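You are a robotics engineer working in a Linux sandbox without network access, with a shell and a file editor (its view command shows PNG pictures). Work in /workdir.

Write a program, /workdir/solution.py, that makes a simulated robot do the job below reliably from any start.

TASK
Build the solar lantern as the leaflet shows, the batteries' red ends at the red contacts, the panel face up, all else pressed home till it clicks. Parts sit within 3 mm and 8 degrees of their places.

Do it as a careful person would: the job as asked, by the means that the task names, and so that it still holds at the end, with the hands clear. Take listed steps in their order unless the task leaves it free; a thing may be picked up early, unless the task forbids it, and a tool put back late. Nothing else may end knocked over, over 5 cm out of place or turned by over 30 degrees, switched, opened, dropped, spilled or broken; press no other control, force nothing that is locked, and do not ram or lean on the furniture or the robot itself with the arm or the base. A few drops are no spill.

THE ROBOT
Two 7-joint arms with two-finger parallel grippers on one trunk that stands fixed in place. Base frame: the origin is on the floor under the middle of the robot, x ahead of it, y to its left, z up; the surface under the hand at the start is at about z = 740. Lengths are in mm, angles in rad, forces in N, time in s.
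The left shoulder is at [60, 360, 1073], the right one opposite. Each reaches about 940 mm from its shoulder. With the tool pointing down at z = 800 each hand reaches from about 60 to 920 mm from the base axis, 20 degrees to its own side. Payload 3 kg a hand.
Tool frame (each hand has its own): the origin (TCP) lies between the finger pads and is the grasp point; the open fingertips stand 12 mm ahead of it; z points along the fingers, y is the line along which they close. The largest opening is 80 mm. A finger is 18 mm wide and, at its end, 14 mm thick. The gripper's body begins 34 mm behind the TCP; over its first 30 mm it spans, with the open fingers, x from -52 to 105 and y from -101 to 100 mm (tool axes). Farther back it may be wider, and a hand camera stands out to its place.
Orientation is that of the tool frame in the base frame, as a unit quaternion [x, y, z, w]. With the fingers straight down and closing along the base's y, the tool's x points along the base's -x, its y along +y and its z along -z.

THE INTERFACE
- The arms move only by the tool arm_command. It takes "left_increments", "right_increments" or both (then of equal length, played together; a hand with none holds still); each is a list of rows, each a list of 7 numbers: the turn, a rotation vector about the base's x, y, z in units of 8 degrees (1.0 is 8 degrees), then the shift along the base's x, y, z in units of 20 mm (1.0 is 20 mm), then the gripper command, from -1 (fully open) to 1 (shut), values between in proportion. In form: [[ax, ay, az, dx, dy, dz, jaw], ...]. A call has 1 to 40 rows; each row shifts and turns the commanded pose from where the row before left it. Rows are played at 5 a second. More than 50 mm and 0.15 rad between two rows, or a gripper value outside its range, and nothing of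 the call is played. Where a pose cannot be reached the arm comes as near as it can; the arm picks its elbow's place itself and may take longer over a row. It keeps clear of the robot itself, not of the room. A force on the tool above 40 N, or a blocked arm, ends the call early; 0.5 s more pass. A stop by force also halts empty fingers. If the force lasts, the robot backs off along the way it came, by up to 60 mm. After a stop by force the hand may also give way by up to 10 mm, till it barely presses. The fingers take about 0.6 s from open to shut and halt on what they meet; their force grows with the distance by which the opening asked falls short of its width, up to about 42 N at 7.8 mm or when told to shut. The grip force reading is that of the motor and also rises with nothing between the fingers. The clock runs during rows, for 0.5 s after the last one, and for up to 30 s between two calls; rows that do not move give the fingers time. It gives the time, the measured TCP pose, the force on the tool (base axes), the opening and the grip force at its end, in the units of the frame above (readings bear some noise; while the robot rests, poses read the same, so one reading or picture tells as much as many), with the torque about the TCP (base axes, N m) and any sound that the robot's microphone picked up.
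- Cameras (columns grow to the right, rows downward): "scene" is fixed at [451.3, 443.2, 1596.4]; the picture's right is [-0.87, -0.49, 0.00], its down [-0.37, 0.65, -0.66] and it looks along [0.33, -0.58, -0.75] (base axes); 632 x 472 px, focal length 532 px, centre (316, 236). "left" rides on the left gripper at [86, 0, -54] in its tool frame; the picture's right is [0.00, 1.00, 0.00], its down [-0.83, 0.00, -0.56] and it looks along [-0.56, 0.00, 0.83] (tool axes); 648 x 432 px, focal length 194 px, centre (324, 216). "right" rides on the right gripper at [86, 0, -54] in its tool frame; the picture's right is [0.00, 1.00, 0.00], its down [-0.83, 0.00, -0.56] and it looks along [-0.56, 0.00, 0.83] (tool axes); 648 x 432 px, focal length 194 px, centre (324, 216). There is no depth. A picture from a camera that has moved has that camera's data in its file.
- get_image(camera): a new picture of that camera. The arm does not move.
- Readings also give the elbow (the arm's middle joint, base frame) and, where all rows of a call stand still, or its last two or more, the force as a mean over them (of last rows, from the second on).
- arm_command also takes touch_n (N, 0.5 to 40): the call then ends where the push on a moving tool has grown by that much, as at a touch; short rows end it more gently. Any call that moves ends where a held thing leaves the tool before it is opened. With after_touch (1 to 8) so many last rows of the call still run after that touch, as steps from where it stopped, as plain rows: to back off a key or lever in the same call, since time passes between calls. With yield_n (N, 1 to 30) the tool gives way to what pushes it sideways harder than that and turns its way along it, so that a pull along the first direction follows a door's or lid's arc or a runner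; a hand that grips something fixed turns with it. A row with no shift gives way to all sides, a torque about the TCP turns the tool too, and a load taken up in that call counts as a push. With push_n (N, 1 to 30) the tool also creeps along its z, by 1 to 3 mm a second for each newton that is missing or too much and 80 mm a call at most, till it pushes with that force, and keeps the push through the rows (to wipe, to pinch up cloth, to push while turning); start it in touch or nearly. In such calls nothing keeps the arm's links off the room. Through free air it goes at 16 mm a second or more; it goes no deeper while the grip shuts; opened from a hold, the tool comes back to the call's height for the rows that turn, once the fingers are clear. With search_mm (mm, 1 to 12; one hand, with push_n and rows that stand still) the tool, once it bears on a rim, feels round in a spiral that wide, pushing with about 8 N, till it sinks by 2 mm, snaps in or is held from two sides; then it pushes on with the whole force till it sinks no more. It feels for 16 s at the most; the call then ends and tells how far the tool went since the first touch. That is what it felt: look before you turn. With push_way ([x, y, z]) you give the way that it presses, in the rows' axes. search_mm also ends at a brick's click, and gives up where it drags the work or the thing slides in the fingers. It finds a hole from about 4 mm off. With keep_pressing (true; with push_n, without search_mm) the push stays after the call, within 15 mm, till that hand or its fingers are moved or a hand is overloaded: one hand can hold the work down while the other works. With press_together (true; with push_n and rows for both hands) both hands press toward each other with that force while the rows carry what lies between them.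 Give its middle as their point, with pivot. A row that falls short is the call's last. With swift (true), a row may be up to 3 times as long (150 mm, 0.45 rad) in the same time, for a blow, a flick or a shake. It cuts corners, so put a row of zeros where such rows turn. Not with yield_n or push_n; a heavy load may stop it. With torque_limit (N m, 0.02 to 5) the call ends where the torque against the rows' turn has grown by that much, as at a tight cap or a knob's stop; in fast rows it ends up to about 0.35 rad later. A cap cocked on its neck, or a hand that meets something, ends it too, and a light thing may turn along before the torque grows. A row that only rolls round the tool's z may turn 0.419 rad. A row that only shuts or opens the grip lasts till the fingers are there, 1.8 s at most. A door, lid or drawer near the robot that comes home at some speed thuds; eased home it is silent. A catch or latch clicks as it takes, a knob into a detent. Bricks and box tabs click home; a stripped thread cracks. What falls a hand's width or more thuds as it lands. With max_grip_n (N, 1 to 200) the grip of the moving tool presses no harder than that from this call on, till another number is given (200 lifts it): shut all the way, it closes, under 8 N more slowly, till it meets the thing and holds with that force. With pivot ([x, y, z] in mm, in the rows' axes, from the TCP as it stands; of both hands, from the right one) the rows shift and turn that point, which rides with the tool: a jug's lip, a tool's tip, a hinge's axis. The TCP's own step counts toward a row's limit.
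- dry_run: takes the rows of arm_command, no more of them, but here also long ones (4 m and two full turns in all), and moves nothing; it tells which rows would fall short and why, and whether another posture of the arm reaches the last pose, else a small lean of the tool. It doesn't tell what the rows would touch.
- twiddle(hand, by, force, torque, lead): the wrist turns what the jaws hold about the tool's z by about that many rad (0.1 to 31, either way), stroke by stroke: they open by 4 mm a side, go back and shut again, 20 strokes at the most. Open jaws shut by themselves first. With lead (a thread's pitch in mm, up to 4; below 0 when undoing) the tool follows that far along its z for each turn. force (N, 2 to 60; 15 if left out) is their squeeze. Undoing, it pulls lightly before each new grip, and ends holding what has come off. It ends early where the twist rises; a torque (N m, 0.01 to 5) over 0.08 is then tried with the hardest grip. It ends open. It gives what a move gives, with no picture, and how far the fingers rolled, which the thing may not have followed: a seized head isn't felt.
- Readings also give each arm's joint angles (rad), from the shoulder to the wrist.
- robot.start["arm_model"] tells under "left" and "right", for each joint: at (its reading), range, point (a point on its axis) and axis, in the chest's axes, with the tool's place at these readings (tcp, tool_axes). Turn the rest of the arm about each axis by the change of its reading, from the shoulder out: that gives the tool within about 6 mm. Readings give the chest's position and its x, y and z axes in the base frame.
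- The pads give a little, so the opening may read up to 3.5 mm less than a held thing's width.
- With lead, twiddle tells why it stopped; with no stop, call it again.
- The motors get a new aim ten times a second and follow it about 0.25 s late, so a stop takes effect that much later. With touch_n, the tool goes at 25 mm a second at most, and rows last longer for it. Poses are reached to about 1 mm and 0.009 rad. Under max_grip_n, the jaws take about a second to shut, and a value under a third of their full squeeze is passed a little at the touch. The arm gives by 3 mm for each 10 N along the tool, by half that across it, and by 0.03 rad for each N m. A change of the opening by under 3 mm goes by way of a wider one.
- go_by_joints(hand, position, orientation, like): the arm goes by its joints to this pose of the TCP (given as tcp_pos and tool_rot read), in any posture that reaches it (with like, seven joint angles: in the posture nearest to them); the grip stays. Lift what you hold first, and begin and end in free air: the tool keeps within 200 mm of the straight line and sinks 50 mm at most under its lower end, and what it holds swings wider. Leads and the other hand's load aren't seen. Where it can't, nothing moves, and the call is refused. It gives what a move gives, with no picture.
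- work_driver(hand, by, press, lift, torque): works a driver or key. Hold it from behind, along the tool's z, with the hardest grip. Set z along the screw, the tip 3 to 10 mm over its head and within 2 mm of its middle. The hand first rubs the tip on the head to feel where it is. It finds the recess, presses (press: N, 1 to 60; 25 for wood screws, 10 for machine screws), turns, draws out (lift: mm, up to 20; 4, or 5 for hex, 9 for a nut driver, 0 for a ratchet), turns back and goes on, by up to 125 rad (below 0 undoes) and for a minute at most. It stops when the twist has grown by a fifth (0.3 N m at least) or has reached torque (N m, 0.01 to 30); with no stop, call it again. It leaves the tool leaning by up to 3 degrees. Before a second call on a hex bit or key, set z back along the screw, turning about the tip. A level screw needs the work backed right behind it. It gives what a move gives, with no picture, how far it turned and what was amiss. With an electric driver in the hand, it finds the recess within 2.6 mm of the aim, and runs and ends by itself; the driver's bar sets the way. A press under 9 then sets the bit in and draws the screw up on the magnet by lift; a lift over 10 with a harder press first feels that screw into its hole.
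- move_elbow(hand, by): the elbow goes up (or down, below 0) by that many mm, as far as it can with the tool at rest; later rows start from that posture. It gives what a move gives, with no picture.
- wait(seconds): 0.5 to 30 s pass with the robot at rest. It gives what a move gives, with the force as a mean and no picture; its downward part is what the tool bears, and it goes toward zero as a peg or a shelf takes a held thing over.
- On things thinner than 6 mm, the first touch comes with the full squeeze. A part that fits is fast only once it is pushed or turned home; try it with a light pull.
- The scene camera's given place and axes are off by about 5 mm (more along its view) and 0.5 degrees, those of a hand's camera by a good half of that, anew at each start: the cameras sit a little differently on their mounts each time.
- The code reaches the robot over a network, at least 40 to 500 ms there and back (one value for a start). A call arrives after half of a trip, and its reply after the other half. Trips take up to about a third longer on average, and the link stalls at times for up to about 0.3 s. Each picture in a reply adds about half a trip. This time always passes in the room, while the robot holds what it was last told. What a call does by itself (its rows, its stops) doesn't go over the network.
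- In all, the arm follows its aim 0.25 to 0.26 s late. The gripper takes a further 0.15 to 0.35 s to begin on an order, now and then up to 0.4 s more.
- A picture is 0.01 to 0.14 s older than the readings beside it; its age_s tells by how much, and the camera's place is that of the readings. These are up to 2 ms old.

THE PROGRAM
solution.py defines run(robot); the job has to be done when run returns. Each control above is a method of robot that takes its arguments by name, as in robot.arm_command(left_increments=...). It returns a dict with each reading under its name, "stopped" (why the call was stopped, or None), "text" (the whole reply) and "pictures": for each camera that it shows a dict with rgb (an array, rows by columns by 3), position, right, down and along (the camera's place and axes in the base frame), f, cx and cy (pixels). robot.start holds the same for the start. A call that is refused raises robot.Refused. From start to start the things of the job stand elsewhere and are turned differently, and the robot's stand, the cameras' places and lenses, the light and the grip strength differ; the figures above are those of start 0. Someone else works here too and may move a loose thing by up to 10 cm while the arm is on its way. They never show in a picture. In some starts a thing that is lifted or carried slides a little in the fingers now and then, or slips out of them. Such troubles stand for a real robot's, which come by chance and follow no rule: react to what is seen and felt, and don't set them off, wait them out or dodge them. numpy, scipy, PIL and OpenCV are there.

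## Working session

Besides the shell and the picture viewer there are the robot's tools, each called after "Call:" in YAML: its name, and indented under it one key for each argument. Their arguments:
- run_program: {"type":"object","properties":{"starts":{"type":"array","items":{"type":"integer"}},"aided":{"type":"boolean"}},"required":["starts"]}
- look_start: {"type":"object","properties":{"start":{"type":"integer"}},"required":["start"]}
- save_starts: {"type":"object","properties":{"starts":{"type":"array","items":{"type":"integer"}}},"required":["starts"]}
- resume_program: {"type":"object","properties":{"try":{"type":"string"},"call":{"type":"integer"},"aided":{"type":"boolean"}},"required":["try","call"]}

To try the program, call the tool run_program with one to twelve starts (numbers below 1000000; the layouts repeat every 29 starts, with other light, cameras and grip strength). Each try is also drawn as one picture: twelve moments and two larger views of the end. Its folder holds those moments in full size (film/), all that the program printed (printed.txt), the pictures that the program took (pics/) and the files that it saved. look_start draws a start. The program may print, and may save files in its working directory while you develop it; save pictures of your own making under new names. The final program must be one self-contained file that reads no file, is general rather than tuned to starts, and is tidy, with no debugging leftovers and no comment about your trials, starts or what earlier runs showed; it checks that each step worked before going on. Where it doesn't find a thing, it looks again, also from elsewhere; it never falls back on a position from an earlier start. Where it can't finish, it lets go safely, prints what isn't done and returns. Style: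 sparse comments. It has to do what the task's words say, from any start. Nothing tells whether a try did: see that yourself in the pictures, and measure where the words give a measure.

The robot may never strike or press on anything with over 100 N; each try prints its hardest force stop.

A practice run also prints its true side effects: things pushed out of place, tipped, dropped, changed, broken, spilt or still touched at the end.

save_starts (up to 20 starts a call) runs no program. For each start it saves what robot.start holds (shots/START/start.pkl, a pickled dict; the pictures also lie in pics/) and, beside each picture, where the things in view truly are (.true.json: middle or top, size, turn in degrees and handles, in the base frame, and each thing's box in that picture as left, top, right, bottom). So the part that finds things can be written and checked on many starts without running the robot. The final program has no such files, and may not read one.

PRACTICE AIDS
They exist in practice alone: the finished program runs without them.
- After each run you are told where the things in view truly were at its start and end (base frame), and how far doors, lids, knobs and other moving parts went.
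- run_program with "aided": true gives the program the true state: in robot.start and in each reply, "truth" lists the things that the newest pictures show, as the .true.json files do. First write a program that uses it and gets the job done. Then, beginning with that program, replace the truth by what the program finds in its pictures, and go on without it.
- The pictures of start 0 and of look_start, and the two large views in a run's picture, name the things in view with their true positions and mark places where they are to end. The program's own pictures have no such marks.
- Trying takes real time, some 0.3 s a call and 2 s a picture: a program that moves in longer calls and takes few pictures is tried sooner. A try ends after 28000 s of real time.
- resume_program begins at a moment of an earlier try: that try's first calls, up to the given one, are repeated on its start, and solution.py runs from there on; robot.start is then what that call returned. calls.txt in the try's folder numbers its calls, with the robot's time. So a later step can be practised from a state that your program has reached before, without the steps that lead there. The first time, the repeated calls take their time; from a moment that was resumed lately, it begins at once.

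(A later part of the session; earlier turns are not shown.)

```bash
cd /workdir; cat src/a_geom.py src/b_shapes.py src/d_arm.py
```

```text
"""Builds the solar lantern: batteries, lamp, shade, posts, roof, panel, frame.

Parts are found by fitting box-and-rod models to the hand cameras' pictures.
Lengths are in mm, angles in degrees, poses are 4 x 4 matrices in the base frame.
"""
import itertools

import cv2
import numpy as np
from scipy.spatial.transform import Rotation

TABLE = 740.0
UP = np.array([0.0, 0.0, 1.0])
HANDS = ('left', 'right')
WOOD, GREEN, GOLD, RED, BLUE, PALE, DARK, ANY = range(8)


class Trouble(Exception):
    """A step did not work."""


# ---------------------------------------------------------------- geometry

def pose(p=(0, 0, 0), turn=(0, 0, 0)):
    T = np.eye(4)
    T[:3, :3] = Rotation.from_rotvec(np.radians(turn)).as_matrix()
    T[:3, 3] = p
    return T


def spin(yaw):
    return pose(turn=(0, 0, yaw))


def inv(T):
    return np.linalg.inv(T)


def apply(T, points):
    return np.asarray(points, float) @ T[:3, :3].T + T[:3, 3]


def shifted(T, d):
    return pose(d) @ T


def raised(T, dz):
    return shifted(T, dz * UP)


def turned(T, turn, about):
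    return pose(about, turn) @ pose(-np.asarray(about)) @ T


def unit(v):
    return v / np.maximum(np.sqrt((v * v).sum(-1, keepdims=True)), 1e-9)


def turn_between(A, B):
    return np.degrees(Rotation.from_matrix(B[:3, :3] @ A[:3, :3].T).as_rotvec())


def distance(A, B):
    return np.linalg.norm(A[:3, 3] - B[:3, 3])


def wrap(angle):
    return (angle + 180) % 360 - 180


DOWN = pose(turn=(0, 180, 0))


class Solids:
    """Boxes and rods (round about their own z), each with a pose, half sizes and a colour."""

    def __init__(self, T, half, rod, colour):
        self.T, self.half, self.rod, self.colour = T, half, rod, colour

    def __add__(self, other):
        return Solids(*(np.concatenate(pair) for pair in zip(vars(self).values(), vars(other).values())))

    def __getitem__(self, keep):
        return Solids(*(a[keep] for a in vars(self).values()))

    def moved(self, T):
        return Solids(T @ self.T, self.half, self.rod, self.colour)

    def grown(self, d):
        return Solids(self.T, self.half + d, self.rod, self.colour)

    def lowest(self):
        upright = np.abs(self.T[:, 2, :3]) * self.half
        across = np.where(self.rod, np.hypot(upright[:, 0], upright[:, 1]), upright[:, 0] + upright[:, 1])
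        return (self.T[:, 2, 3] - across - upright[:, 2]).min()

    def highest(self):
        return -self.moved(DOWN).lowest()

    def corners(self):
        signs = np.array(list(itertools.product((1, -1), repeat=3)))
        offsets = (signs * self.half[:, None]) @ self.T[:, :3, :3].transpose(0, 2, 1)
        return (self.T[:, None, :3, 3] + offsets).reshape(-1, 3)

    def cast(self, eye, points):
        """First hit of each ray (1 is at its point, inf is none) and the colour there."""
        rays, to = points - eye, self.T[:, :3, 3] - eye
        ways = unit(rays)
        middle = unit(ways.sum(0))
        cone = np.arccos(np.clip((ways @ middle).min(initial=1), -1, 1))
        size = np.linalg.norm(self.half, axis=1) / np.linalg.norm(to, axis=1)
        s = self[(size >= 1) | (np.arccos(np.clip(unit(to) @ middle, -1, 1)) < cone + np.arcsin(np.minimum(size, 1)))]
        if not len(s.T) or not len(points):
            return np.full(len(points), np.inf), np.full(len(points), WOOD)
        axes = s.T[:, :3, :3].transpose(2, 0, 1)
        o = (axes * (eye - s.T[:, :3, 3])).sum(2)[..., None]
        d = (axes.reshape(-1, 3) @ rays.T).reshape(3, len(s.T), -1) + 1e-12
        centre, spread = -o / d, s.half.T[..., None] / np.abs(d)
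        near, far = (centre - spread).max(0), (centre + spread).min(0)
        r = s.rod
        if r.any():
            o, d = o[:2, r], d[:2, r]
            A, B = (d * d).sum(0), (o * d).sum(0)
            square = B * B - A * ((o * o).sum(0) - s.half[r, :1] ** 2)
            root = np.sqrt(np.maximum(square, 0))
            near[r] = np.maximum(near[r], (-B - root) / A)
            far[r] = np.where(square > 0, np.minimum(far[r], (-B + root) / A), -1)
        t = np.where((near < far) & (near > 0), near, np.inf)
        first = t.min(0)
        return first, np.where(np.isfinite(first), s.colour[t.argmin(0)], WOOD)

    def gap(self, other, enough=40.0):
        """A lower bound of the distance to other solids, by separating axes."""
        d = other.T[None, :, :3, 3] - self.T[:, None, :3, 3]
        spans = [np.einsum('mij,mj->mi', np.abs(s.T[:, :3, :3]), s.half) for s in (self, other)]
        i, j = np.nonzero((np.abs(d) - spans[0][:, None] - spans[1][None]).max(2) < enough)
        if not len(i):
            return enough
        A, B = self.T[i, :3, :3], other.T[j, :3, :3]
        a, b = A.transpose(0, 2, 1), B.transpose(0, 2, 1)
        crossed = np.cross(a[:, :, None], b[:, None]).reshape(-1, 9, 3)
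        axes = unit(np.concatenate([a, b, crossed, d[i, j, None]], 1))
        apart = np.abs(axes @ d[i, j, :, None])[..., 0]
        for solids, k, R in ((self, i, A), (other, j, B)):
            e = np.abs(axes @ R) * solids.half[k, None]
            apart -= e[..., 2] + np.where(solids.rod[k, None], np.hypot(e[..., 0], e[..., 1]), e[..., 0] + e[..., 1])
        apart[np.linalg.norm(axes, axis=2) < 0.5] = -np.inf
        return min(enough, apart.max(1).min())


NOTHING = Solids(np.zeros((0, 4, 4)), np.zeros((0, 3)), np.zeros(0, bool), np.zeros(0, int))


def box(colour, x, y, z, rod=False):
    """A solid between limits; a single number stands for plus and minus that much."""
    lo, hi = np.array([sorted(v) if np.ndim(v) else (-v, v) for v in (x, y, z)], float).T
    return Solids(pose((lo + hi) / 2)[None], ((hi - lo) / 2)[None], np.array([rod]), np.array([colour]))


def rod(colour, radius, z, x=0, y=0):
    return box(colour, (x - radius, x + radius), (y - radius, y + radius), z, rod=True)


def join(solids):
    return sum(solids, NOTHING)


def fourfold(solids):
    return join(solids.moved(spin(a)) for a in (0, 90, 180, 270))


def walls(colour, inner, outer, z):
    return fourfold(box(colour, (inner, outer), outer, z))


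def gripper(width):
    fingers = join(box(DARK, 9, (s * width / 2, s * (width / 2 + 14)), (-6, 12))
                   + box(PALE, 10.5, (s * width / 2, s * (width / 2 + 27)), (-34, -6)) for s in (1, -1))
    return fingers + PALM


PALM = (box(PALE, 24, 102, (-50, -34)) + box(PALE, 33, 103, (-104, -50)) + box(DARK, (-52, -29), 35, (-82, -45))
        + box(DARK, (30, 106), 16, (-82, -46)) + rod(PALE, 58, (-270, -104)))


# ---------------------------------------------------------------- the parts

class Kind:
    """A sort of thing, with z up and 0 at its underside.

    key is its main colour and hint the colour it is searched by; it looks the same after a turn by period.
    """

    def __init__(self, name, solids, key, period, hint=None):
        self.name, self.solids, self.key, self.period, self.hint = name, solids, key, period, hint or key
        self.back, self.bites, self.press, self.gentle = solids, [], 0, False

    def at(self, T):
        return (self.back if T[2, 2] < -0.3 else self.solids).moved(T)

    def handled(self, width, bites, entry, wide=16, narrow=10, round_grip=False):
        """How it is held and put in.

        A bite is a height on the part, a depth in the pads, and perhaps a shift across them and another width.
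        entry is its way from first touch to home. The jaws are wider than it by wide to take it, by narrow to let go.
        """
        self.width, self.bites, self.entry = width, [bite + (0, width)[len(bite) - 2:] for bite in bites], entry
        self.wide, self.narrow, self.round_grip = wide, narrow, round_grip

    def latched(self, press, top, flank=None, gentle=False):
        """It clicks home under press at most; a gentle part clicks onto another part, not onto the foot.

        top and flank give the opening, x and z for pressing on it with the fingertips.
        """
        self.press, self.top, self.flank, self.gentle = press, top, flank, gentle


SIGNS = list(itertools.product((1, -1), (1, -1)))
ON_SIDE = pose(turn=(0, 90, 0))
OTHER_END = pose((0, 0, 118), (180, 0, 0))
EASEL = pose((0, 0, 2), (-30, 0, 0))

FOOT = Kind('foot', box(GREEN, 52, 52, (0, 16)) + box(DARK, 29.5, 29.5, (16, 18.7))
            + fourfold(rod(DARK, 4.2, (16, 16.1), 42, 42))
            + join(box(RED if a > 0 else PALE, (25.8 * a, 28 * a), (10 * b, 22 * b), (18.7, 33)) for a, b in SIGNS),
            GREEN, 360)
BATTERY = Kind('battery', (rod(DARK, 7, (-24.4, 9.6)) + rod(RED, 7, (9.6, 22.8))).moved(raised(ON_SIDE, 7)), RED, 360)
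LAMP = Kind('lamp unit', box(PALE, 33, 33, (0, 26.5)) + box(PALE, 23.8, 23.8, (26.5, 33)) + rod(PALE, 9, (33, 67)),
            PALE, 90)
SHADE = Kind('shade', walls(PALE, 24.6, 27, (0, 66)) + walls(GREEN, 24.6, 27, (66, 72)), PALE, 90, GREEN)
POST = Kind('post', rod(GOLD, 3.9, (1.5, 113.5)) + rod(GOLD, 2, (0, 117.5)), GOLD, 0)
ROOF = Kind('roof', box(GREEN, 52, 52, (7.5, 13)) + box(GREEN, 22.2, 22.2, (0.5, 22.5)) + fourfold(
    rod(ANY, 5, (13, 13.1), 42, 42) + box(GREEN, (14.8, 24.8), (22.8, 24.8), (13, 27))
    + box(GREEN, (22.8, 24.8), (14.8, 24.8), (13, 27))), GREEN, 90)
PANEL = Kind('solar panel', box(DARK, 22, 22, (0, 2.9)) + box(ANY, 22, 22, (2.9, 3))
             + box(BLUE, 20.5, 20.5, (3, 3.05)), BLUE, 180)
PANEL.back = box(GREEN, 22, 22, (0, 3))
FRAME = Kind('panel frame', walls(GOLD, 26, 29, (0, 14.5)) + walls(GOLD, 19.5, 29, (14.5, 17)), GOLD, 90)
REST = Kind('parts rest', box(PALE, 85, 40, (0, 6)) + box(DARK, (31, 59), 14, (6, 15))
            + join(box(DARK, (x + 6.5 * a, x + 8.5 * a), (16.5 * b, 21.5 * b), (6, 10))
                   for x in (-15, -60) for a, b in SIGNS), PALE, 360, BLUE)
HOLDER = Kind('post holder', box(PALE, 85, 25, (0, 25)), PALE, 180, GOLD)
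LEAFLET = Kind('leaflet', box(ANY, 210, (0, 4), (0, 305)).moved(EASEL), PALE, 360)

BATTERY.handled(14, [(7, 7), (7, 8.5), (7, 9.7), (7, 7, 13), (7, 7, -13), (7, 7, 5, 50), (7, 7, -5, 50)],
                entry=14, narrow=4)
LAMP.handled(18, [(56, 0), (60, 0), (56, 4), (61, 8.5), (13, 14, 0, 66), (13, 24, 0, 66)],
             entry=18, wide=20, round_grip=True)
SHADE.handled(54, [(58, 0), (63, 0), (12, 0)], entry=8)
POST.handled(8, [(98, 0), (104, 0), (104, 4), (98, 8.9), (106, 8.9), (78, 8.9), (59, 8.9), (30, 8.9), (8, 8.9)],
             entry=12, wide=14, narrow=8, round_grip=True)
ROOF.handled(44, [(19, 7), (19, 8.5), (3.5, 9, 0, 47)], entry=9)
PANEL.handled(44, [(1.5, 9.8), (1.5, 11.3)], entry=5, narrow=8)
FRAME.handled(58, [(11, 5), (11, 8), (6, 5)], entry=15, wide=14)

BATTERY.latched(12, top=(0, -7, 14))
LAMP.latched(15, top=(0, 0, 67), flank=(0, 30, 29))
SHADE.latched(12, top=(40, 0, 72), flank=(0, 27, 28), gentle=True)
POST.latched(10, top=(0, 0, 118))
ROOF.latched(12, top=(68, 0, 13), gentle=True)
FRAME.latched(12, top=(38, 0, 17), gentle=True)

STEPS = [(BATTERY, pose((0, 15, 20))), (BATTERY, pose((0, -15, 20))),
         (LAMP, pose((0, 0, 16))), (SHADE, pose((0, 0, 42))),
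         *[(POST, pose((42 * a, 42 * b, 4))) for a, b in SIGNS],
         (ROOF, pose((0, 0, 107.5))), (PANEL, pose((0, 0, 130.3))), (FRAME, pose((0, 0, 120.5)))]
LOADS = {REST: [(BATTERY, pose((x, 0, 6), (0, 0, 90))) for x in (-15, -60)] + [(PANEL, pose((45, 0, 15)))],
         HOLDER: [(POST, pose((x, 0, 5))) for x in (-60, -20, 20, 60)]}


class Thing:
    """A thing in the room. What it carries moves with it."""

    def __init__(self, kind, T):
        self.kind, self.T, self.load, self.carrier = kind, T, [], None
        self.clicked = self.faint = False

    def family(self):
        return [self] + self.load

    def solids(self, T=None):
        change = np.eye(4) if T is None else T @ inv(self.T)
        return join(t.kind.at(change @ t.T) for t in self.family())

    def middle(self):
        return self.kind.solids.moved(self.T).T[:, :3, 3].mean(0)

    def misfit(self, T):
        """How far its farthest corner is from where it would be in the pose T."""
        corners = self.kind.solids.corners()
        return np.linalg.norm(apply(self.T, corners) - apply(T, corners), axis=1).max()

    def put(self, T):
        change = T @ inv(self.T)
        for t in self.family():
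            t.T = change @ t.T

    def ride(self, carrier):
        if self.carrier:
            self.carrier.load.remove(self)
        self.carrier = carrier
        if carrier:
            carrier.load.append(self)


# ---------------------------------------------------------------- the arms

SHOULDER = {'left': np.array([60.0, 360, 1073]), 'right': np.array([60.0, -360, 1073])}
MID_TWIST = {'left': -45, 'right': 45}
PARK = {'left': (430, 420, 1010), 'right': (430, -480, 1010)}
ELBOW_UP = [0, -0.45, 0, 2.7, 0, 0.9, 0]


def tool(p, yaw=0, lean=0):
    return pose(p, yaw * UP) @ pose(turn=(0, -lean, 0)) @ DOWN


def tilt(T):
    return np.degrees(np.arccos(np.clip(-T[..., 2, 2], -1, 1)))


def heading(T):
    return np.degrees(np.arctan2(-T[..., 1, 0] - T[..., 0, 1], T[..., 1, 1] - T[..., 0, 0]))


def twist(hand, T):
    """The way from the shoulder to the tool, and the wrist's turn from the middle of its range."""
    out = T[..., :3, 3] - SHOULDER[hand]
    middle = np.degrees(np.arctan2(out[..., 1], out[..., 0])) + MID_TWIST[hand]
    return middle, wrap(heading(T) - middle)


def stretch(hand, T):
    """The distance from the shoulder to the wrist."""
    z = T[..., :3, 2]
    v = T[..., :3, 3] - 207 * z - SHOULDER[hand]
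    along = (v * z).sum(-1)
    return np.hypot(along, np.linalg.norm(v - along[..., None] * z, axis=-1) - 88)


def strain(hand, T):
    """A cost of holding the tool so; inf where the arm cannot."""
    lean, reach, turn = tilt(T), stretch(hand, T), np.abs(twist(hand, T)[1])
    outward = (T[..., :2, 2] * unit((T[..., :3, 3] - SHOULDER[hand])[..., :2])).sum(-1) > 0.25
    cost = (lean / 20) ** 2 + lean / 30 + 3 * ramp(reach, 665, 712) ** 2 + 2 * ramp(turn, 100, 150) ** 2
    cost = cost + 3 * ramp(-reach, -380, -300) ** 2
    return np.where((lean < np.where(outward, 92, 56)) & (reach > 300) & (reach < 712) & (turn < 150), cost, np.inf)


def forearm(T, elbow):
    """Roughly the room that an arm takes between its wrist and its elbow."""
    wrist = apply(T, (0, 0, -207))
    return join(box(PALE, 55, 55, 55).moved(pose(wrist + k * (elbow - wrist))) for k in (0, 0.2, 0.4, 0.6))


def between(hand, A, B, step, ease=False):
    """Poses from A to B along a line, with the wrist going the way round that it can."""
    a, b = sum(twist(hand, A)), sum(twist(hand, B))
    if abs(wrap(b - a)) < 20:
        b = a + wrap(b - a)
    start = spin(-a) @ A
    swing = turn_between(start, spin(-b) @ B)
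    size = max(distance(A, B) / step, (abs(b - a) + np.linalg.norm(swing)) / 7.4)
    s = np.linspace(0, 1, int(np.ceil(size * (1.55 if ease else 1) + 1e-6)) + 1)[1:]
    poses = []
    for k in (s * s * (3 - 2 * s) if ease else s):
        poses.append(spin(a + k * (b - a)) @ pose(turn=k * swing) @ start)
        poses[-1][:3, 3] = A[:3, 3] + k * (B[:3, 3] - A[:3, 3])
    return poses


class Link:
    """The robot, its newest readings, and how often a joint was heard to snap shut or pop open."""

    def __init__(self, robot):
        self.robot, self.state, self.snaps, self.pops = robot, dict(robot.start), 0, 0

    def call(self, control, **arguments):
        try:
            reply = getattr(self.robot, control)(**arguments)
        except self.robot.Refused as refusal:
            raise Trouble(f'{control} was refused: {refusal}') from refusal
        heard = str(reply.get('heard'))
        self.snaps += heard.count('snap') + heard.count('click')
        self.pops += heard.count('pop')
        if 'pop' in heard:
            print('a joint popped open; it will be pressed home again')
        if control != 'dry_run':
            self.state.update(reply)
        return reply


class Arm:
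    def __init__(self, link, hand):
        self.link, self.hand, self.state = link, hand, link.state
        self.camera, self.aim, self.doubt = Camera(), self.T, 1.0
        self.opening = min(80.0, self.width)
        self.held = self.grasp = self.bite = None

    @property
    def T(self):
        T = pose(self.state[self.hand + '_tcp_pos'])
        T[:3, :3] = Rotation.from_quat(self.state[self.hand + '_tool_rot']).as_matrix()
        return T

    @property
    def width(self):
        return self.state[self.hand + '_grip_width']

    def solids(self):
        return gripper(self.width).moved(self.T)

    def rows(self, poses):
        steps = [np.r_[turn_between(A, B) / 8, (B - A)[:3, 3] / 20, 1 - self.opening / 40]
                 for A, B in zip([self.aim] + poses, poses)]
        return {self.hand + '_increments': np.array(steps).tolist()}

    def play(self, poses, **options):
        """Goes through the poses; returns why it stopped early, if it did."""
        for i in range(0, len(poses), 40):
            reply = self.link.call('arm_command', **self.rows(poses[i:i + 40]), **options)
            self.aim = poses[i:i + 40][-1]
            if reply['stopped'] or 'push_n' in options:
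                self.aim, self.doubt = self.T, 3.0
            if self.held:
                self.held.put(self.T @ inv(self.grasp))
            if reply['stopped']:
                return reply['stopped']
        return None

    def route(self, goals, step, ease=True):
        return [T for A, B in zip([self.aim] + goals, goals) for T in between(self.hand, A, B, step, ease)]

    def reaches(self, goals, fault='fall short'):
        poses = self.route(goals, 90, ease=False)
        poses = poses[::-int(np.ceil(len(poses) / 40))][::-1]
        return fault not in self.link.call('dry_run', **self.rows(poses))['text']

    def move(self, *goals, step=42):
        """Moves through free air and comes to rest."""
        stopped = self.play(self.route(list(goals), step))
        self.check_grip()
        if stopped:
            raise Trouble(f'the {self.hand} arm was stopped: {stopped}')
        if distance(self.T, self.aim) > 2.5:
            self.play([self.aim] * 2)
            self.doubt += 3.0 * (distance(self.T, self.aim) > 2.5)
        # The arm comes to rest a little beside its aim, at random; the aim is known from the mean.
        gain = self.doubt / (self.doubt + 0.3)
        self.aim, self.doubt = shifted(self.aim, gain * (self.T - self.aim)[:3, 3]), self.doubt * (1 - gain) + 0.01
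        if distance(self.T, goals[-1]) > 25:
            raise Trouble(f'the {self.hand} arm fell short')

    def folded(self, limit=1.2):
        """Whether the elbow or the forearm has swung far round."""
        return np.abs(self.state[self.hand + '_joint angles'])[[2, 4]].max() > limit

    def unfold(self, T):
        """Goes by the joints to a pose in free air, with the elbow up."""
        self.link.call('go_by_joints', hand=self.hand, position=T[:3, 3].tolist(),
                       orientation=Rotation.from_matrix(T[:3, :3]).as_quat().tolist(), like=ELBOW_UP)
        self.aim, self.doubt = self.T, 3.0

    def feel(self, length, force, step, way=-UP):
        """Goes along the way by length, or till it touches; returns whether it did."""
        return bool(self.play(self.route([shifted(self.aim, length * way)], step, ease=False), touch_n=force))

    def coax(self, most, way=-UP):
        """Touches ever harder till a joint snaps: a steady push would pop the joints below it."""
        snaps = self.link.snaps
        for force in (2, 2, 2.5, 2.5, 3, 3, 3, 3.5, 3.5, 4, 4, 4.5, 5, 6, 7, 8):
            if force > most or self.link.snaps > snaps or not self.feel(8, force, 0.5, way):
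                break

    def push(self, force, rows):
        self.play([self.aim] * rows, push_n=force, yield_n=2, push_way=[0, 0, -1])

    def jaws(self, opening, **options):
        self.opening = opening
        return self.play([self.aim], **options)

    def lost(self):
        return self.width < max(2, self.bite - 5)

    def check_grip(self):
        if self.held and self.lost():
            raise Trouble(f'the {self.held.kind.name} slipped out')
```

```bash
cd /workdir; cat src/e_plan.py; cat dev/debug.py
```

```text
# ---------------------------------------------------------------- planning

HOVER = 70


def grips(kind):
    """Tool poses in a part's own frame from all round, with a cost and the part's width for each."""
    def turns(width):
        if kind is BATTERY:
            return (0, 180) if width == kind.width else (90, 270)
        return range(0, 360, 15 if kind.round_grip and width == kind.width else 90)

    swings = np.array([tool((0, 0, 0), 0, lean) for lean in range(-180, 180, 5)])
    bites = [(spin(yaw) @ pose((x, 0, height)) @ swings @ pose((0, 0, -depth)),
              0.4 * i + 13 * (x != 0 or width != kind.width), width)
             for i, (height, depth, x, width) in enumerate(kind.bites) for yaw in turns(width)]
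    poses, costs, widths = zip(*bites)
    return np.concatenate(poses), np.repeat(costs, len(swings)), np.repeat(widths, len(swings))


def burden(hand, T):
    """The strain of a tool pose and of one well over it; inf where the hand would meet the table."""
    low = (T[..., 2, :3] @ PALM[:4].corners().T).min(-1) + T[..., 2, 3]
    return np.where(low > TABLE + 8, strain(hand, T) + strain(hand, raised(T, HOVER)) / 4, np.inf)


def alike(kind, T):
    """All poses in which a part looks as it does in T."""
    return [T @ spin(yaw) for yaw in range(0, 360, kind.period or 15)]


def backed(T, length):
    """The tool drawn back upwards, along the faces of its pads."""
    return shifted(T, length * unit(UP - T[2, 1] * T[:3, 1]))


def crowding(T, opening, others, own):
    """A cost of going down to a tool pose; inf where the hand would touch something."""
    hand = gripper(opening)
    fingers, palm = (join(part.moved(backed(T, dz)) for dz in (0, 15, 35, HOVER)) for part in (hand[:4], hand[4:]))
    tips = min(fingers.gap(others + own, 8), fingers.lowest() - TABLE)
    rest = min(palm.gap(others, 25), palm.gap(own, 25) + 3, palm.lowest() - TABLE - 3)
    if tips < 0.6 or rest < 5:
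        return np.inf
    return 1 / tips + 15 / rest


def taking(T, width, part, others):
    """The cost of taking a part at a tool pose, and the opening for it."""
    def clear(opening, dz):
        return gripper(opening)[:4].moved(raised(T, dz)).gap(others, 1) >= 0.3

    if not clear(width - 2, 0) or clear(width + 6, -2) and not clear(width - 2, -2):
        return np.inf, 0  # the jaws might catch something else with it
    return min((crowding(T, opening, others, part.solids()) + extra, opening)
               for opening, extra in ((min(80, width + part.kind.wide), 0), (width + 6, 2)))


class Plan:
    def __init__(self, cost, arm, part, grasp, width, opening, goal):
        self.cost, self.arm, self.part, self.grasp, self.goal = cost, arm, part, grasp, goal
        self.width, self.opening, self.origin = width, opening, part.T
        self.seat, self.passed = None, False


def hover(goal, others):
    """How high over its goal a part is clear of all that stands round it."""
    near = others[np.linalg.norm(others.T[:, :2, 3] - goal[:2, 3], axis=1) < 130]
    return max(50, near.highest() + 24 - goal[2, 3]) if len(near.T) else 50


def plans(arm, part, goals, others):
    """Ways for an arm to bring a part to one of the goals, the best first."""
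    kind, hand, goals = part.kind, arm.hand, np.array(goals)
    grasps, costs, widths = grips(kind)
    picks = part.T @ grasps
    costs = costs + burden(hand, picks) + 8 * np.abs(picks[:, 2, 1])
    keep = np.isfinite(costs) & (np.abs(picks[:, 2, 1]) < 0.75) & (picks[:, 2, 3] > TABLE + 5)
    grasps, picks, costs, widths = grasps[keep], picks[keep], costs[keep], widths[keep]
    places = goals[None] @ grasps[:, None]
    costs = (costs[:, None] + burden(hand, places) + strain(hand, raised(places, hover(goals[0], others))) / 100
             + np.abs(twist(hand, places)[1] - twist(hand, picks)[1][:, None]) / 300
             + (ramp(picks[:, 0, 0], 0, 1)[:, None] + ramp(places[..., 0, 0], 0, 1)) / 3)
    found, at_pick, at_place = [], {}, {}
    for i, j in zip(*np.unravel_index(np.argsort(costs, axis=None), costs.shape)):
        if np.isinf(costs[i, j]) or len(found) >= 4 and costs[i, j] + 1.4 > found[3].cost:
            break
        if i not in at_pick:
            at_pick[i] = taking(picks[i], widths[i], part, others)
        if np.isinf(at_pick[i][0]):
            continue
        spot = tuple(np.round(places[i, j], 2).ravel() + 0.0)
        if spot not in at_place:
            opening = widths[i] + (2 if kind is BATTERY else kind.narrow + 2)
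            at_place[spot] = crowding(places[i, j], opening, others, part.solids(goals[j]))
        cost = costs[i, j] + at_pick[i][0] + at_place[spot]
        if np.isfinite(cost):
            found.append(Plan(cost, arm, part, grasps[i], widths[i], at_pick[i][1], goals[j]))
            found.sort(key=lambda plan: plan.cost)
    return found[:4]


def thumbings(arms, part, others):
    """Arms, openings, poses and ways for pressing on a seated part from above or aslant; the best first."""
    rated, kind = [], part.kind
    styles, yaws = [(kind.top, range(-30, 31, 15), 0, -UP)], range(0, 360, 45) if kind is BATTERY else [0]
    if kind.flank:
        styles.append((kind.flank, (-50, -55, -60, -65), 9, unit(np.array([-1.0, 0, -1]))))
    for ((opening, x, z), leans, edge, way), G in itertools.product(styles, alike(kind, part.T)):
        hand = gripper(opening)
        for T in (G @ tool((x, 0, z), yaw, lean) @ pose((-edge, 0, -12)) for yaw in yaws for lean in leans):
            room = min(min(hand.moved(T @ pose((0, 0, -back))).gap(others, 12) for back in (2, 20, 40, HOVER)),
                       hand[4:].moved(T).gap(others + part.solids(), 12), hand.moved(T).lowest() - TABLE)
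            for arm in arms if room > 0.3 else []:
                effort = distance(arm.T, T) / 100 + np.linalg.norm(turn_between(arm.T, T)) / 200
                rated.append((strain(arm.hand, T) + 8 / room + effort, arm, opening, T, G[:3, :3] @ way))
    return [r[1:] for r in sorted(rated, key=lambda r: r[0]) if np.isfinite(r[0])]


def pulls(part, others):
    """Slides that take a part farther into the open and into easy reach; the best first."""
    tall = others[others.T[:, 2, 3] > TABLE + 35]

    def plight(pull):
        solids, end = part.solids(shifted(part.T, pull)), part.middle() + pull
        far = min(stretch(hand, tool(end)) for hand in HANDS)
        return max(0, far - 660) + max(0, 620 - end[0]) - solids.gap(tall, 110) - solids.gap(others, 25)

    rated, now = [], plight(np.zeros(3))
    for yaw, length in itertools.product(range(0, 360, 15), (35, 70, 110)):
        pull = length * spin(yaw)[:3, 0]
        gaps = [part.solids(shifted(part.T, k * pull)).gap(others, 3) for k in np.linspace(0, 1, length // 7 + 1)]
        if min(gaps) > min(gaps[0], 2) - 2 and plight(pull) < now - 8:
            rated.append((plight(pull), len(rated), pull))
    return [pull for _, _, pull in sorted(rated)]


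def rakings(arms, part, others):
    """Yields arms, poses and pulls for raking a part out with shut fingertips, and whether from behind or on top."""
    solids, hand = part.solids(), gripper(0)
    half = np.ptp(part.kind.solids.corners(), axis=0) / 2
    spots = [part.middle()] + [part.middle() + k * half[i] * part.T[:3, i] for k in (0.45, -0.45, 0.85, -0.85)
                               for i in range(3) if half[i] > 15 and abs(part.T[2, i]) < 0.5]
    floor = max(TABLE, solids.lowest()) + max(1, half.min() - 5)
    turns = [tool((0, 0, 0), yaw, lean) @ pose((0, 0, -12))
             for yaw in range(0, 360, 15) for lean in (0, 15, -15, 30, -30, 45)]
    turns = np.array([raised(T, -hand[:4].moved(T).lowest()) for T in turns])
    choices = itertools.product(enumerate(pulls(part, others)), enumerate(spots), (True, False))
    for (_, pull), (_, spot), behind in sorted(choices, key=lambda c: c[0][0] + 2 * c[1][0] - 8 * c[2]):
        tips = [np.r_[(spot - back * unit(pull))[:2], floor] for back in (20, 30, 42, 56, 72) * behind]
        tips = [tip for tip in tips if rod(DARK, 15, (0, 40)).moved(pose(tip)).gap(solids) > 0]
        if behind and not tips:
            continue
        poses = shifted(turns, tips[0] if behind else np.r_[spot[:2], max(floor, spot[2] + 1.5)])
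        costs = np.array([strain(arm.hand, poses) + strain(arm.hand, shifted(poses, pull)) for arm in arms])
        for i in np.argsort(costs.min(0))[:np.isfinite(costs.min(0)).sum()]:
            T = poses[i]
            path = T, shifted(T, pull / 2), shifted(T, pull), raised(T, 30), raised(T, HOVER)
            if all(PALM.moved(G).gap(others, 7) > 6 and hand[:4].moved(G).gap(others, 2) > 1 for G in path) and (
                    PALM.moved(T).lowest() > TABLE + 6 and PALM.moved(T).gap(solids) > 6):
                yield arms[costs[:, i].argmin()], T, pull, behind
                break


def detour(A, B):
    """A pose in easy reach between two others, where the wrist can turn while the tool hangs upright."""
    return tool((600, (A + B)[1, 3] / 2, max(A[2, 3], B[2, 3])), heading(max(A, B, key=tilt)))


def passage(arm, goal, others, floor=0):
    """The lowest clear way to a tool pose: up, across and down."""
    body = gripper(max(arm.width, arm.opening))
    if arm.held:
        body = body + arm.held.solids(inv(arm.grasp))
    start = arm.aim
    lifts = sorted(itertools.product((0, 25, 50, 80, 120, 170), repeat=2), key=lambda pair: 1.2 * pair[0] + pair[1])
    steep = max(tilt(start), tilt(goal)) > 60
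    for roundabout, margin, (up, down) in itertools.product((steep, not steep), (22, 12, 4), lifts):
        A, B = raised(start, max(up, floor - start[2, 3])), raised(goal, max(down, floor - goal[2, 3]))
        via = [detour(A, B)] if roundabout else []
        poses = [T for first, last in zip([A] + via, via + [B]) for T in between(arm.hand, first, last, 14)]
        if (stretch(arm.hand, np.array(poses)) < 716).all() and all(
                body.moved(T).gap(others, margin) >= margin and body.moved(T).lowest() > TABLE + margin for T in poses):
            return [A] * int(distance(A, start) > 0) + via + [B] * int(distance(B, goal) > 0) + [goal]
    return []


def viewpoints(hand, place, others):
    """A few poses from which a hand's camera sees a place from different sides."""
    rated, body = [], gripper(80)
    points = place + np.array([(x, y, 6) for x, y, _ in square(15, 15)])
    choices = itertools.product(range(-180, 180, 15), (0, 60, 120, 200), (890, 925, 970), (0, 20, 40))
    for yaw, away, height, lean in choices:
        T = tool(apply(pose((*place[:2], height), yaw * UP), (-away, 0, 0)), yaw, lean)
        camera = T @ MOUNT
        view = unit(place - camera[:3, 3])
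        cost = strain(hand, T) / 6 + np.linalg.norm(place - camera[:3, 3]) / 100 + 3 * ramp(view[2], -0.65, -0.3)
        if np.isfinite(cost) and view @ camera[:3, 2] > 0.85 and body.moved(T).gap(others, 45) >= 45:
            rated.append((cost + 4 * (others.cast(camera[:3, 3], points)[0] < 0.95).mean(), view, T))
    chosen = []
    while rated and len(chosen) < 4:
        chosen.append(min(rated, key=lambda r: r[0] + sum(3 * ramp(r[1] @ c[1], 0.5, 1) ** 2 for c in chosen)))
        rated = [r for r in rated if r[1] @ chosen[-1][1] < 0.97]
    return sorted((T for _, _, T in chosen), key=lambda T: twist(hand, T)[1])


def lookouts(hand, part, holder, width, drop, screens, others):
    """Poses from which a hand's camera sees a held part from the side, now and lower by drop; the best first."""
    low, body, rated = part.middle() - drop * UP, gripper(80), []
    points = outline(part.solids(), part.middle() + 300 * holder[:3, 1], 8)[0]
    grip = gripper(width).moved(holder)
    choices = itertools.product(range(-120, 121, 15), (160, 200, 250, 310), (865, 900, 945), (20, 40))
    for yaw, away, height, lean in choices:
        T = tool(apply(pose((*low[:2], height), yaw * UP), (-away, 0, 0)), yaw, lean)
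        eye = apply(T, MOUNT[:3, 3])
        view = unit(low - eye)
        cost = (strain(hand, T) / 6 + np.linalg.norm(low - eye) / 100 + 4 * (1 - abs(view @ holder[:3, 1]))
                + ramp(view[2], -0.15, 0))
        if np.isfinite(cost) and unit(part.middle() - eye) @ T[:3, 2] > 0.45 and body.moved(T).gap(others, 20) >= 20:
            hidden = [((screens + grip.moved(down)).cast(eye, apply(down, points))[0] < 0.99).mean()
                      for down in (np.eye(4), pose(-drop * UP))]
            rated.append((cost + 3 * sum(hidden), len(rated), T))
    spread = []
    for _, _, T in sorted(rated):
        if all(distance(T, other) > 55 for other in spread):
            spread.append(T)
    return spread


# ======== practice-only wrapper
import pickle, time, traceback
np.set_printoptions(suppress=True, precision=1, linewidth=220)
_NAMES = {'lantern foot': FOOT, 'lantern solar panel': PANEL, 'red-ended battery': BATTERY, 'lamp unit': LAMP, 'opal shade': SHADE, 'corner post': POST, 'lantern roof': ROOF, 'panel frame': FRAME, 'post holder': HOLDER, 'parts rest': REST}
_MID = {FOOT: 16.5, PANEL: 1.5, BATTERY: 7, LAMP: 34, SHADE: 36, POST: 59, ROOF: 13.5, FRAME: 8.5, HOLDER: 12.5, REST: 7.5}
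_shots, _dbg = [], {'tag': '', 'truth': None, 'job': None, 't0': time.time()}
def _yaw(T): return np.degrees(np.arctan2(T[1, 0], T[0, 0]))
def _log(*a): print(f"[{_dbg['job'].link.state['time']:.0f}|{time.time() - _dbg['t0']:.0f}]", *a, flush=True)
def _err(th):
    c = apply(th.T, (0, 0, _MID.get(th.kind, 0))); s = f"{th.kind.name} at {c} yaw {_yaw(th.T):.1f} tilt {np.degrees(np.arccos(min(1, th.T[2, 2]))):.1f}"
    tt = [t for t in _dbg['truth'] or [] if _NAMES.get(t['name']) is th.kind]
    if tt:
        t = min(tt, key=lambda t: np.linalg.norm(c - t['centre'])); per = th.kind.period or 1e-6
        s += f" ERR {c - t['centre']} yaw {(_yaw(th.T) - t['yaw'] + per / 2) % per - per / 2:.1f} truetilt {t['tilt']}"
    return s
def _wrap(cls, name, after=None, tag=True):
    f = getattr(cls, name) if cls else globals()[name]
    def g(*a, **k):
        old = _dbg['tag']
        if tag: _dbg['tag'] = name
        try: r = f(*a, **k)
        except Trouble as e:
            if not getattr(e, 'said', 0): _log('TROUBLE in', name, e); e.said = 1
            raise
        finally: _dbg['tag'] = old
        if after: after(r, *a, **k)
        return r
    setattr(cls, name, g) if cls else globals().__setitem__(name, g)
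class _Spy:
    def __init__(s, r): s._r = r; s.n = 0
    def __getattr__(s, k):
        v = getattr(s._r, k)
        if k in ('start', 'Refused'): return v
        def g(**kw):
            rep = v(**kw); s.n += 1
            if k == 'get_image':
                _dbg['truth'] = rep.get('truth'); _dbg['shot'] = dict(rep['pictures'][kw['camera']])
            if k == 'dry_run' and 'fall short' in rep['text']: _log('dry', rep['text'][:200])
            if k == 'arm_command':
                h = [x for x in HANDS if x + '_increments' in kw][0]; o = {a: b for a, b in kw.items() if 'incr' not in a and a != 'push_way'}
                if o or rep.get('heard') or rep['stopped']:
                    _log(f"   #{s.n} {h[0]} {o} at {rep[h + '_tcp_pos']} F {rep[h + '_wrist_force']} w {rep[h + '_grip_width']} {rep.get('heard') or ''} {(rep['stopped'] or '').replace('the force on the tool changed by as much as was asked', 'touch')[:70 if 'as much as' not in (rep['stopped'] or '') else 38]}")
            return rep
        return g
def _looked(pic, job, arm):
    s = _dbg['shot']; s.update(tag=f"{len(_shots)}_{_dbg['tag']}", cam=arm.hand, truth=_dbg['truth'], fix=arm.camera.fix.copy(), offset=arm.camera.offset.copy(), tint=arm.camera.tint,
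        state={k: v for k, v in job.link.state.items() if k not in ('pictures', 'text', 'truth', 'arm_model')}, call=job.link.robot.n,
        things=[(t.kind.name, t.T.copy(), job.things.index(t.carrier) if t.carrier else None, any(a.held is t for a in job.arms)) for t in job.things])
    s['rgb'] = cv2.imencode('.png', s['rgb'])[1]; _shots.append(s)
_wrap(Job, 'look', _looked, tag=False)
def _surveyed(r, job):
    for a in job.arms: _log('fix', a.hand, a.camera.fix[:3, 3], turn_between(np.eye(4), a.camera.fix) * 10, a.camera.offset)
    for t in job.things:
        if not t.carrier: _log('  ', _err(t))
_wrap(Job, 'survey', _surveyed)
_wrap(Job, 'choose', lambda r, job, *a: _log('NOPLAN') if r is None else _log(f"PLAN {r.part.kind.name} {r.arm.hand} last={r.seat is not None} cost {r.cost:.1f} lean {tilt(r.part.T @ r.grasp):.0f} then {tilt(r.goal @ r.grasp):.0f} tilted {tilt(r.goal @ DOWN):.0f} to {r.goal[:3, 3]} call {job.link.robot.n}"))
_wrap(Job, 'locate', lambda r, job, th, *a: th.carrier or _log(f"  pic {len(_shots) - 1} sure {_dbg.get('sure', 0):.2f}", _err(th)), tag=False)
_wrap(None, 'settle', lambda r, *a, **k: _dbg.__setitem__('sure', r), tag=False)
_wrap(None, 'hunt', lambda r, th, *a, **k: _dbg['tag'] not in ('survey', 'calibrate') and _log(f'  hunt {r:.2f}', _err(th)), tag=False)
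_wrap(None, 'tumbled', lambda r, th, place, *a, **k: _log(f'  tumbled {r:.2f} pic {len(_shots) - 1} from {place}', _err(th)), tag=False)
_wrap(Job, 'retrieve', lambda r, job, th, *a: _log('  RETRIEVED', _err(th)))
_wrap(Job, 'rake', lambda r, job, th: _log('  RAKED', r))
_wrap(Arm, 'unfold', lambda r, arm, T: _log('  UNFOLD', arm.hand, arm.state[arm.hand + '_joint angles']), tag=False)
_wrap(None, 'in_fingers', lambda r, *a, **k: _dbg.__setitem__('held', r), tag=False)
_wrap(Job, 'measure', lambda r, job, plan, *a, **k: (arm := plan.arm, _log(f"  pic {len(_shots) - 1} foot {_dbg.get('sure', 0):.2f}", _err(job.foot)[5:]), _log(f"     held {_dbg['held']:.2f} w {arm.width} slid {(inv(arm.grasp) @ _dbg['grasp'])[:3, 3]} {turn_between(np.eye(4), inv(arm.grasp) @ _dbg['grasp'])}", _err(arm.held))), tag=False)
_wrap(Job, 'take', lambda r, job, plan: _dbg.__setitem__('grasp', plan.arm.grasp), tag=False)
_wrap(Job, 'watch', lambda r, job, plan: _log('  watch', [(h.T[:3, 3], round(heading(h.T)), round(tilt(h.T))) for h in r[1:]], 'worker', round(heading(plan.arm.T))), tag=False)
_wrap(None, 'sureness', lambda r, *a, **k: _dbg.__setitem__('ness', r), tag=False)
_wrap(Job, 'confirm', lambda r, job, plan, arms: _log(f"  CONFIRM {r} clicked False sure {_dbg['ness']:.2f} misfit {plan.part.misfit(job.target(plan)):.1f}", _err(plan.part)), tag=False)
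_wrap(Job, 'fill', lambda r, job: _log(f'FILLED {job.foot.load[-1].kind.name} snaps {job.link.snaps} pops {job.link.pops}'), tag=False)
_th = Job.thumb
def _th2(job, part, force): _log('THUMB', part.kind.name, force); _th(job, part, force)
Job.thumb = _th2
for _n in _EXTRA: _wrap(Job, _n)
_run, _init = run, Job.__init__
def _init2(job, robot): _dbg['job'] = job; _init(job, robot)
Job.__init__ = _init2
def run(robot):
    try: _run(_Spy(robot))
    except Exception: traceback.print_exc(file=__import__('sys').stdout)
    finally:
        pickle.dump(_shots, open('shots.pkl', 'wb')); _log('END pictures', len(_shots), 'calls', _dbg['job'].link.robot.n); print(' ' * 3000 + '.')
_mv, _fl, _aims = Arm.move, Arm.feel, []
def _mv2(arm, *goals, **k):
    _mv(arm, *goals, **k)
    _aims.append(('move', _dbg['tag'], arm.hand, arm.held and arm.held.kind.name, goals[-1], arm.T, arm.aim, arm.doubt, k.get('step', 42)))
def _fl2(arm, length, force, step, way=-UP):
    a = arm.aim; r = _fl(arm, length, force, step, way)
    _aims.append(('touch' if r else 'feel', _dbg['tag'], arm.hand, arm.held and arm.held.kind.name, shifted(a, length * way), arm.T, arm.aim, arm.doubt, step)); return r
Arm.move, Arm.feel = _mv2, _fl2
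_run3 = run
def run(robot):
    try: _run3(robot)
    finally: pickle.dump(_aims, open('aims.pkl', 'wb'))
```

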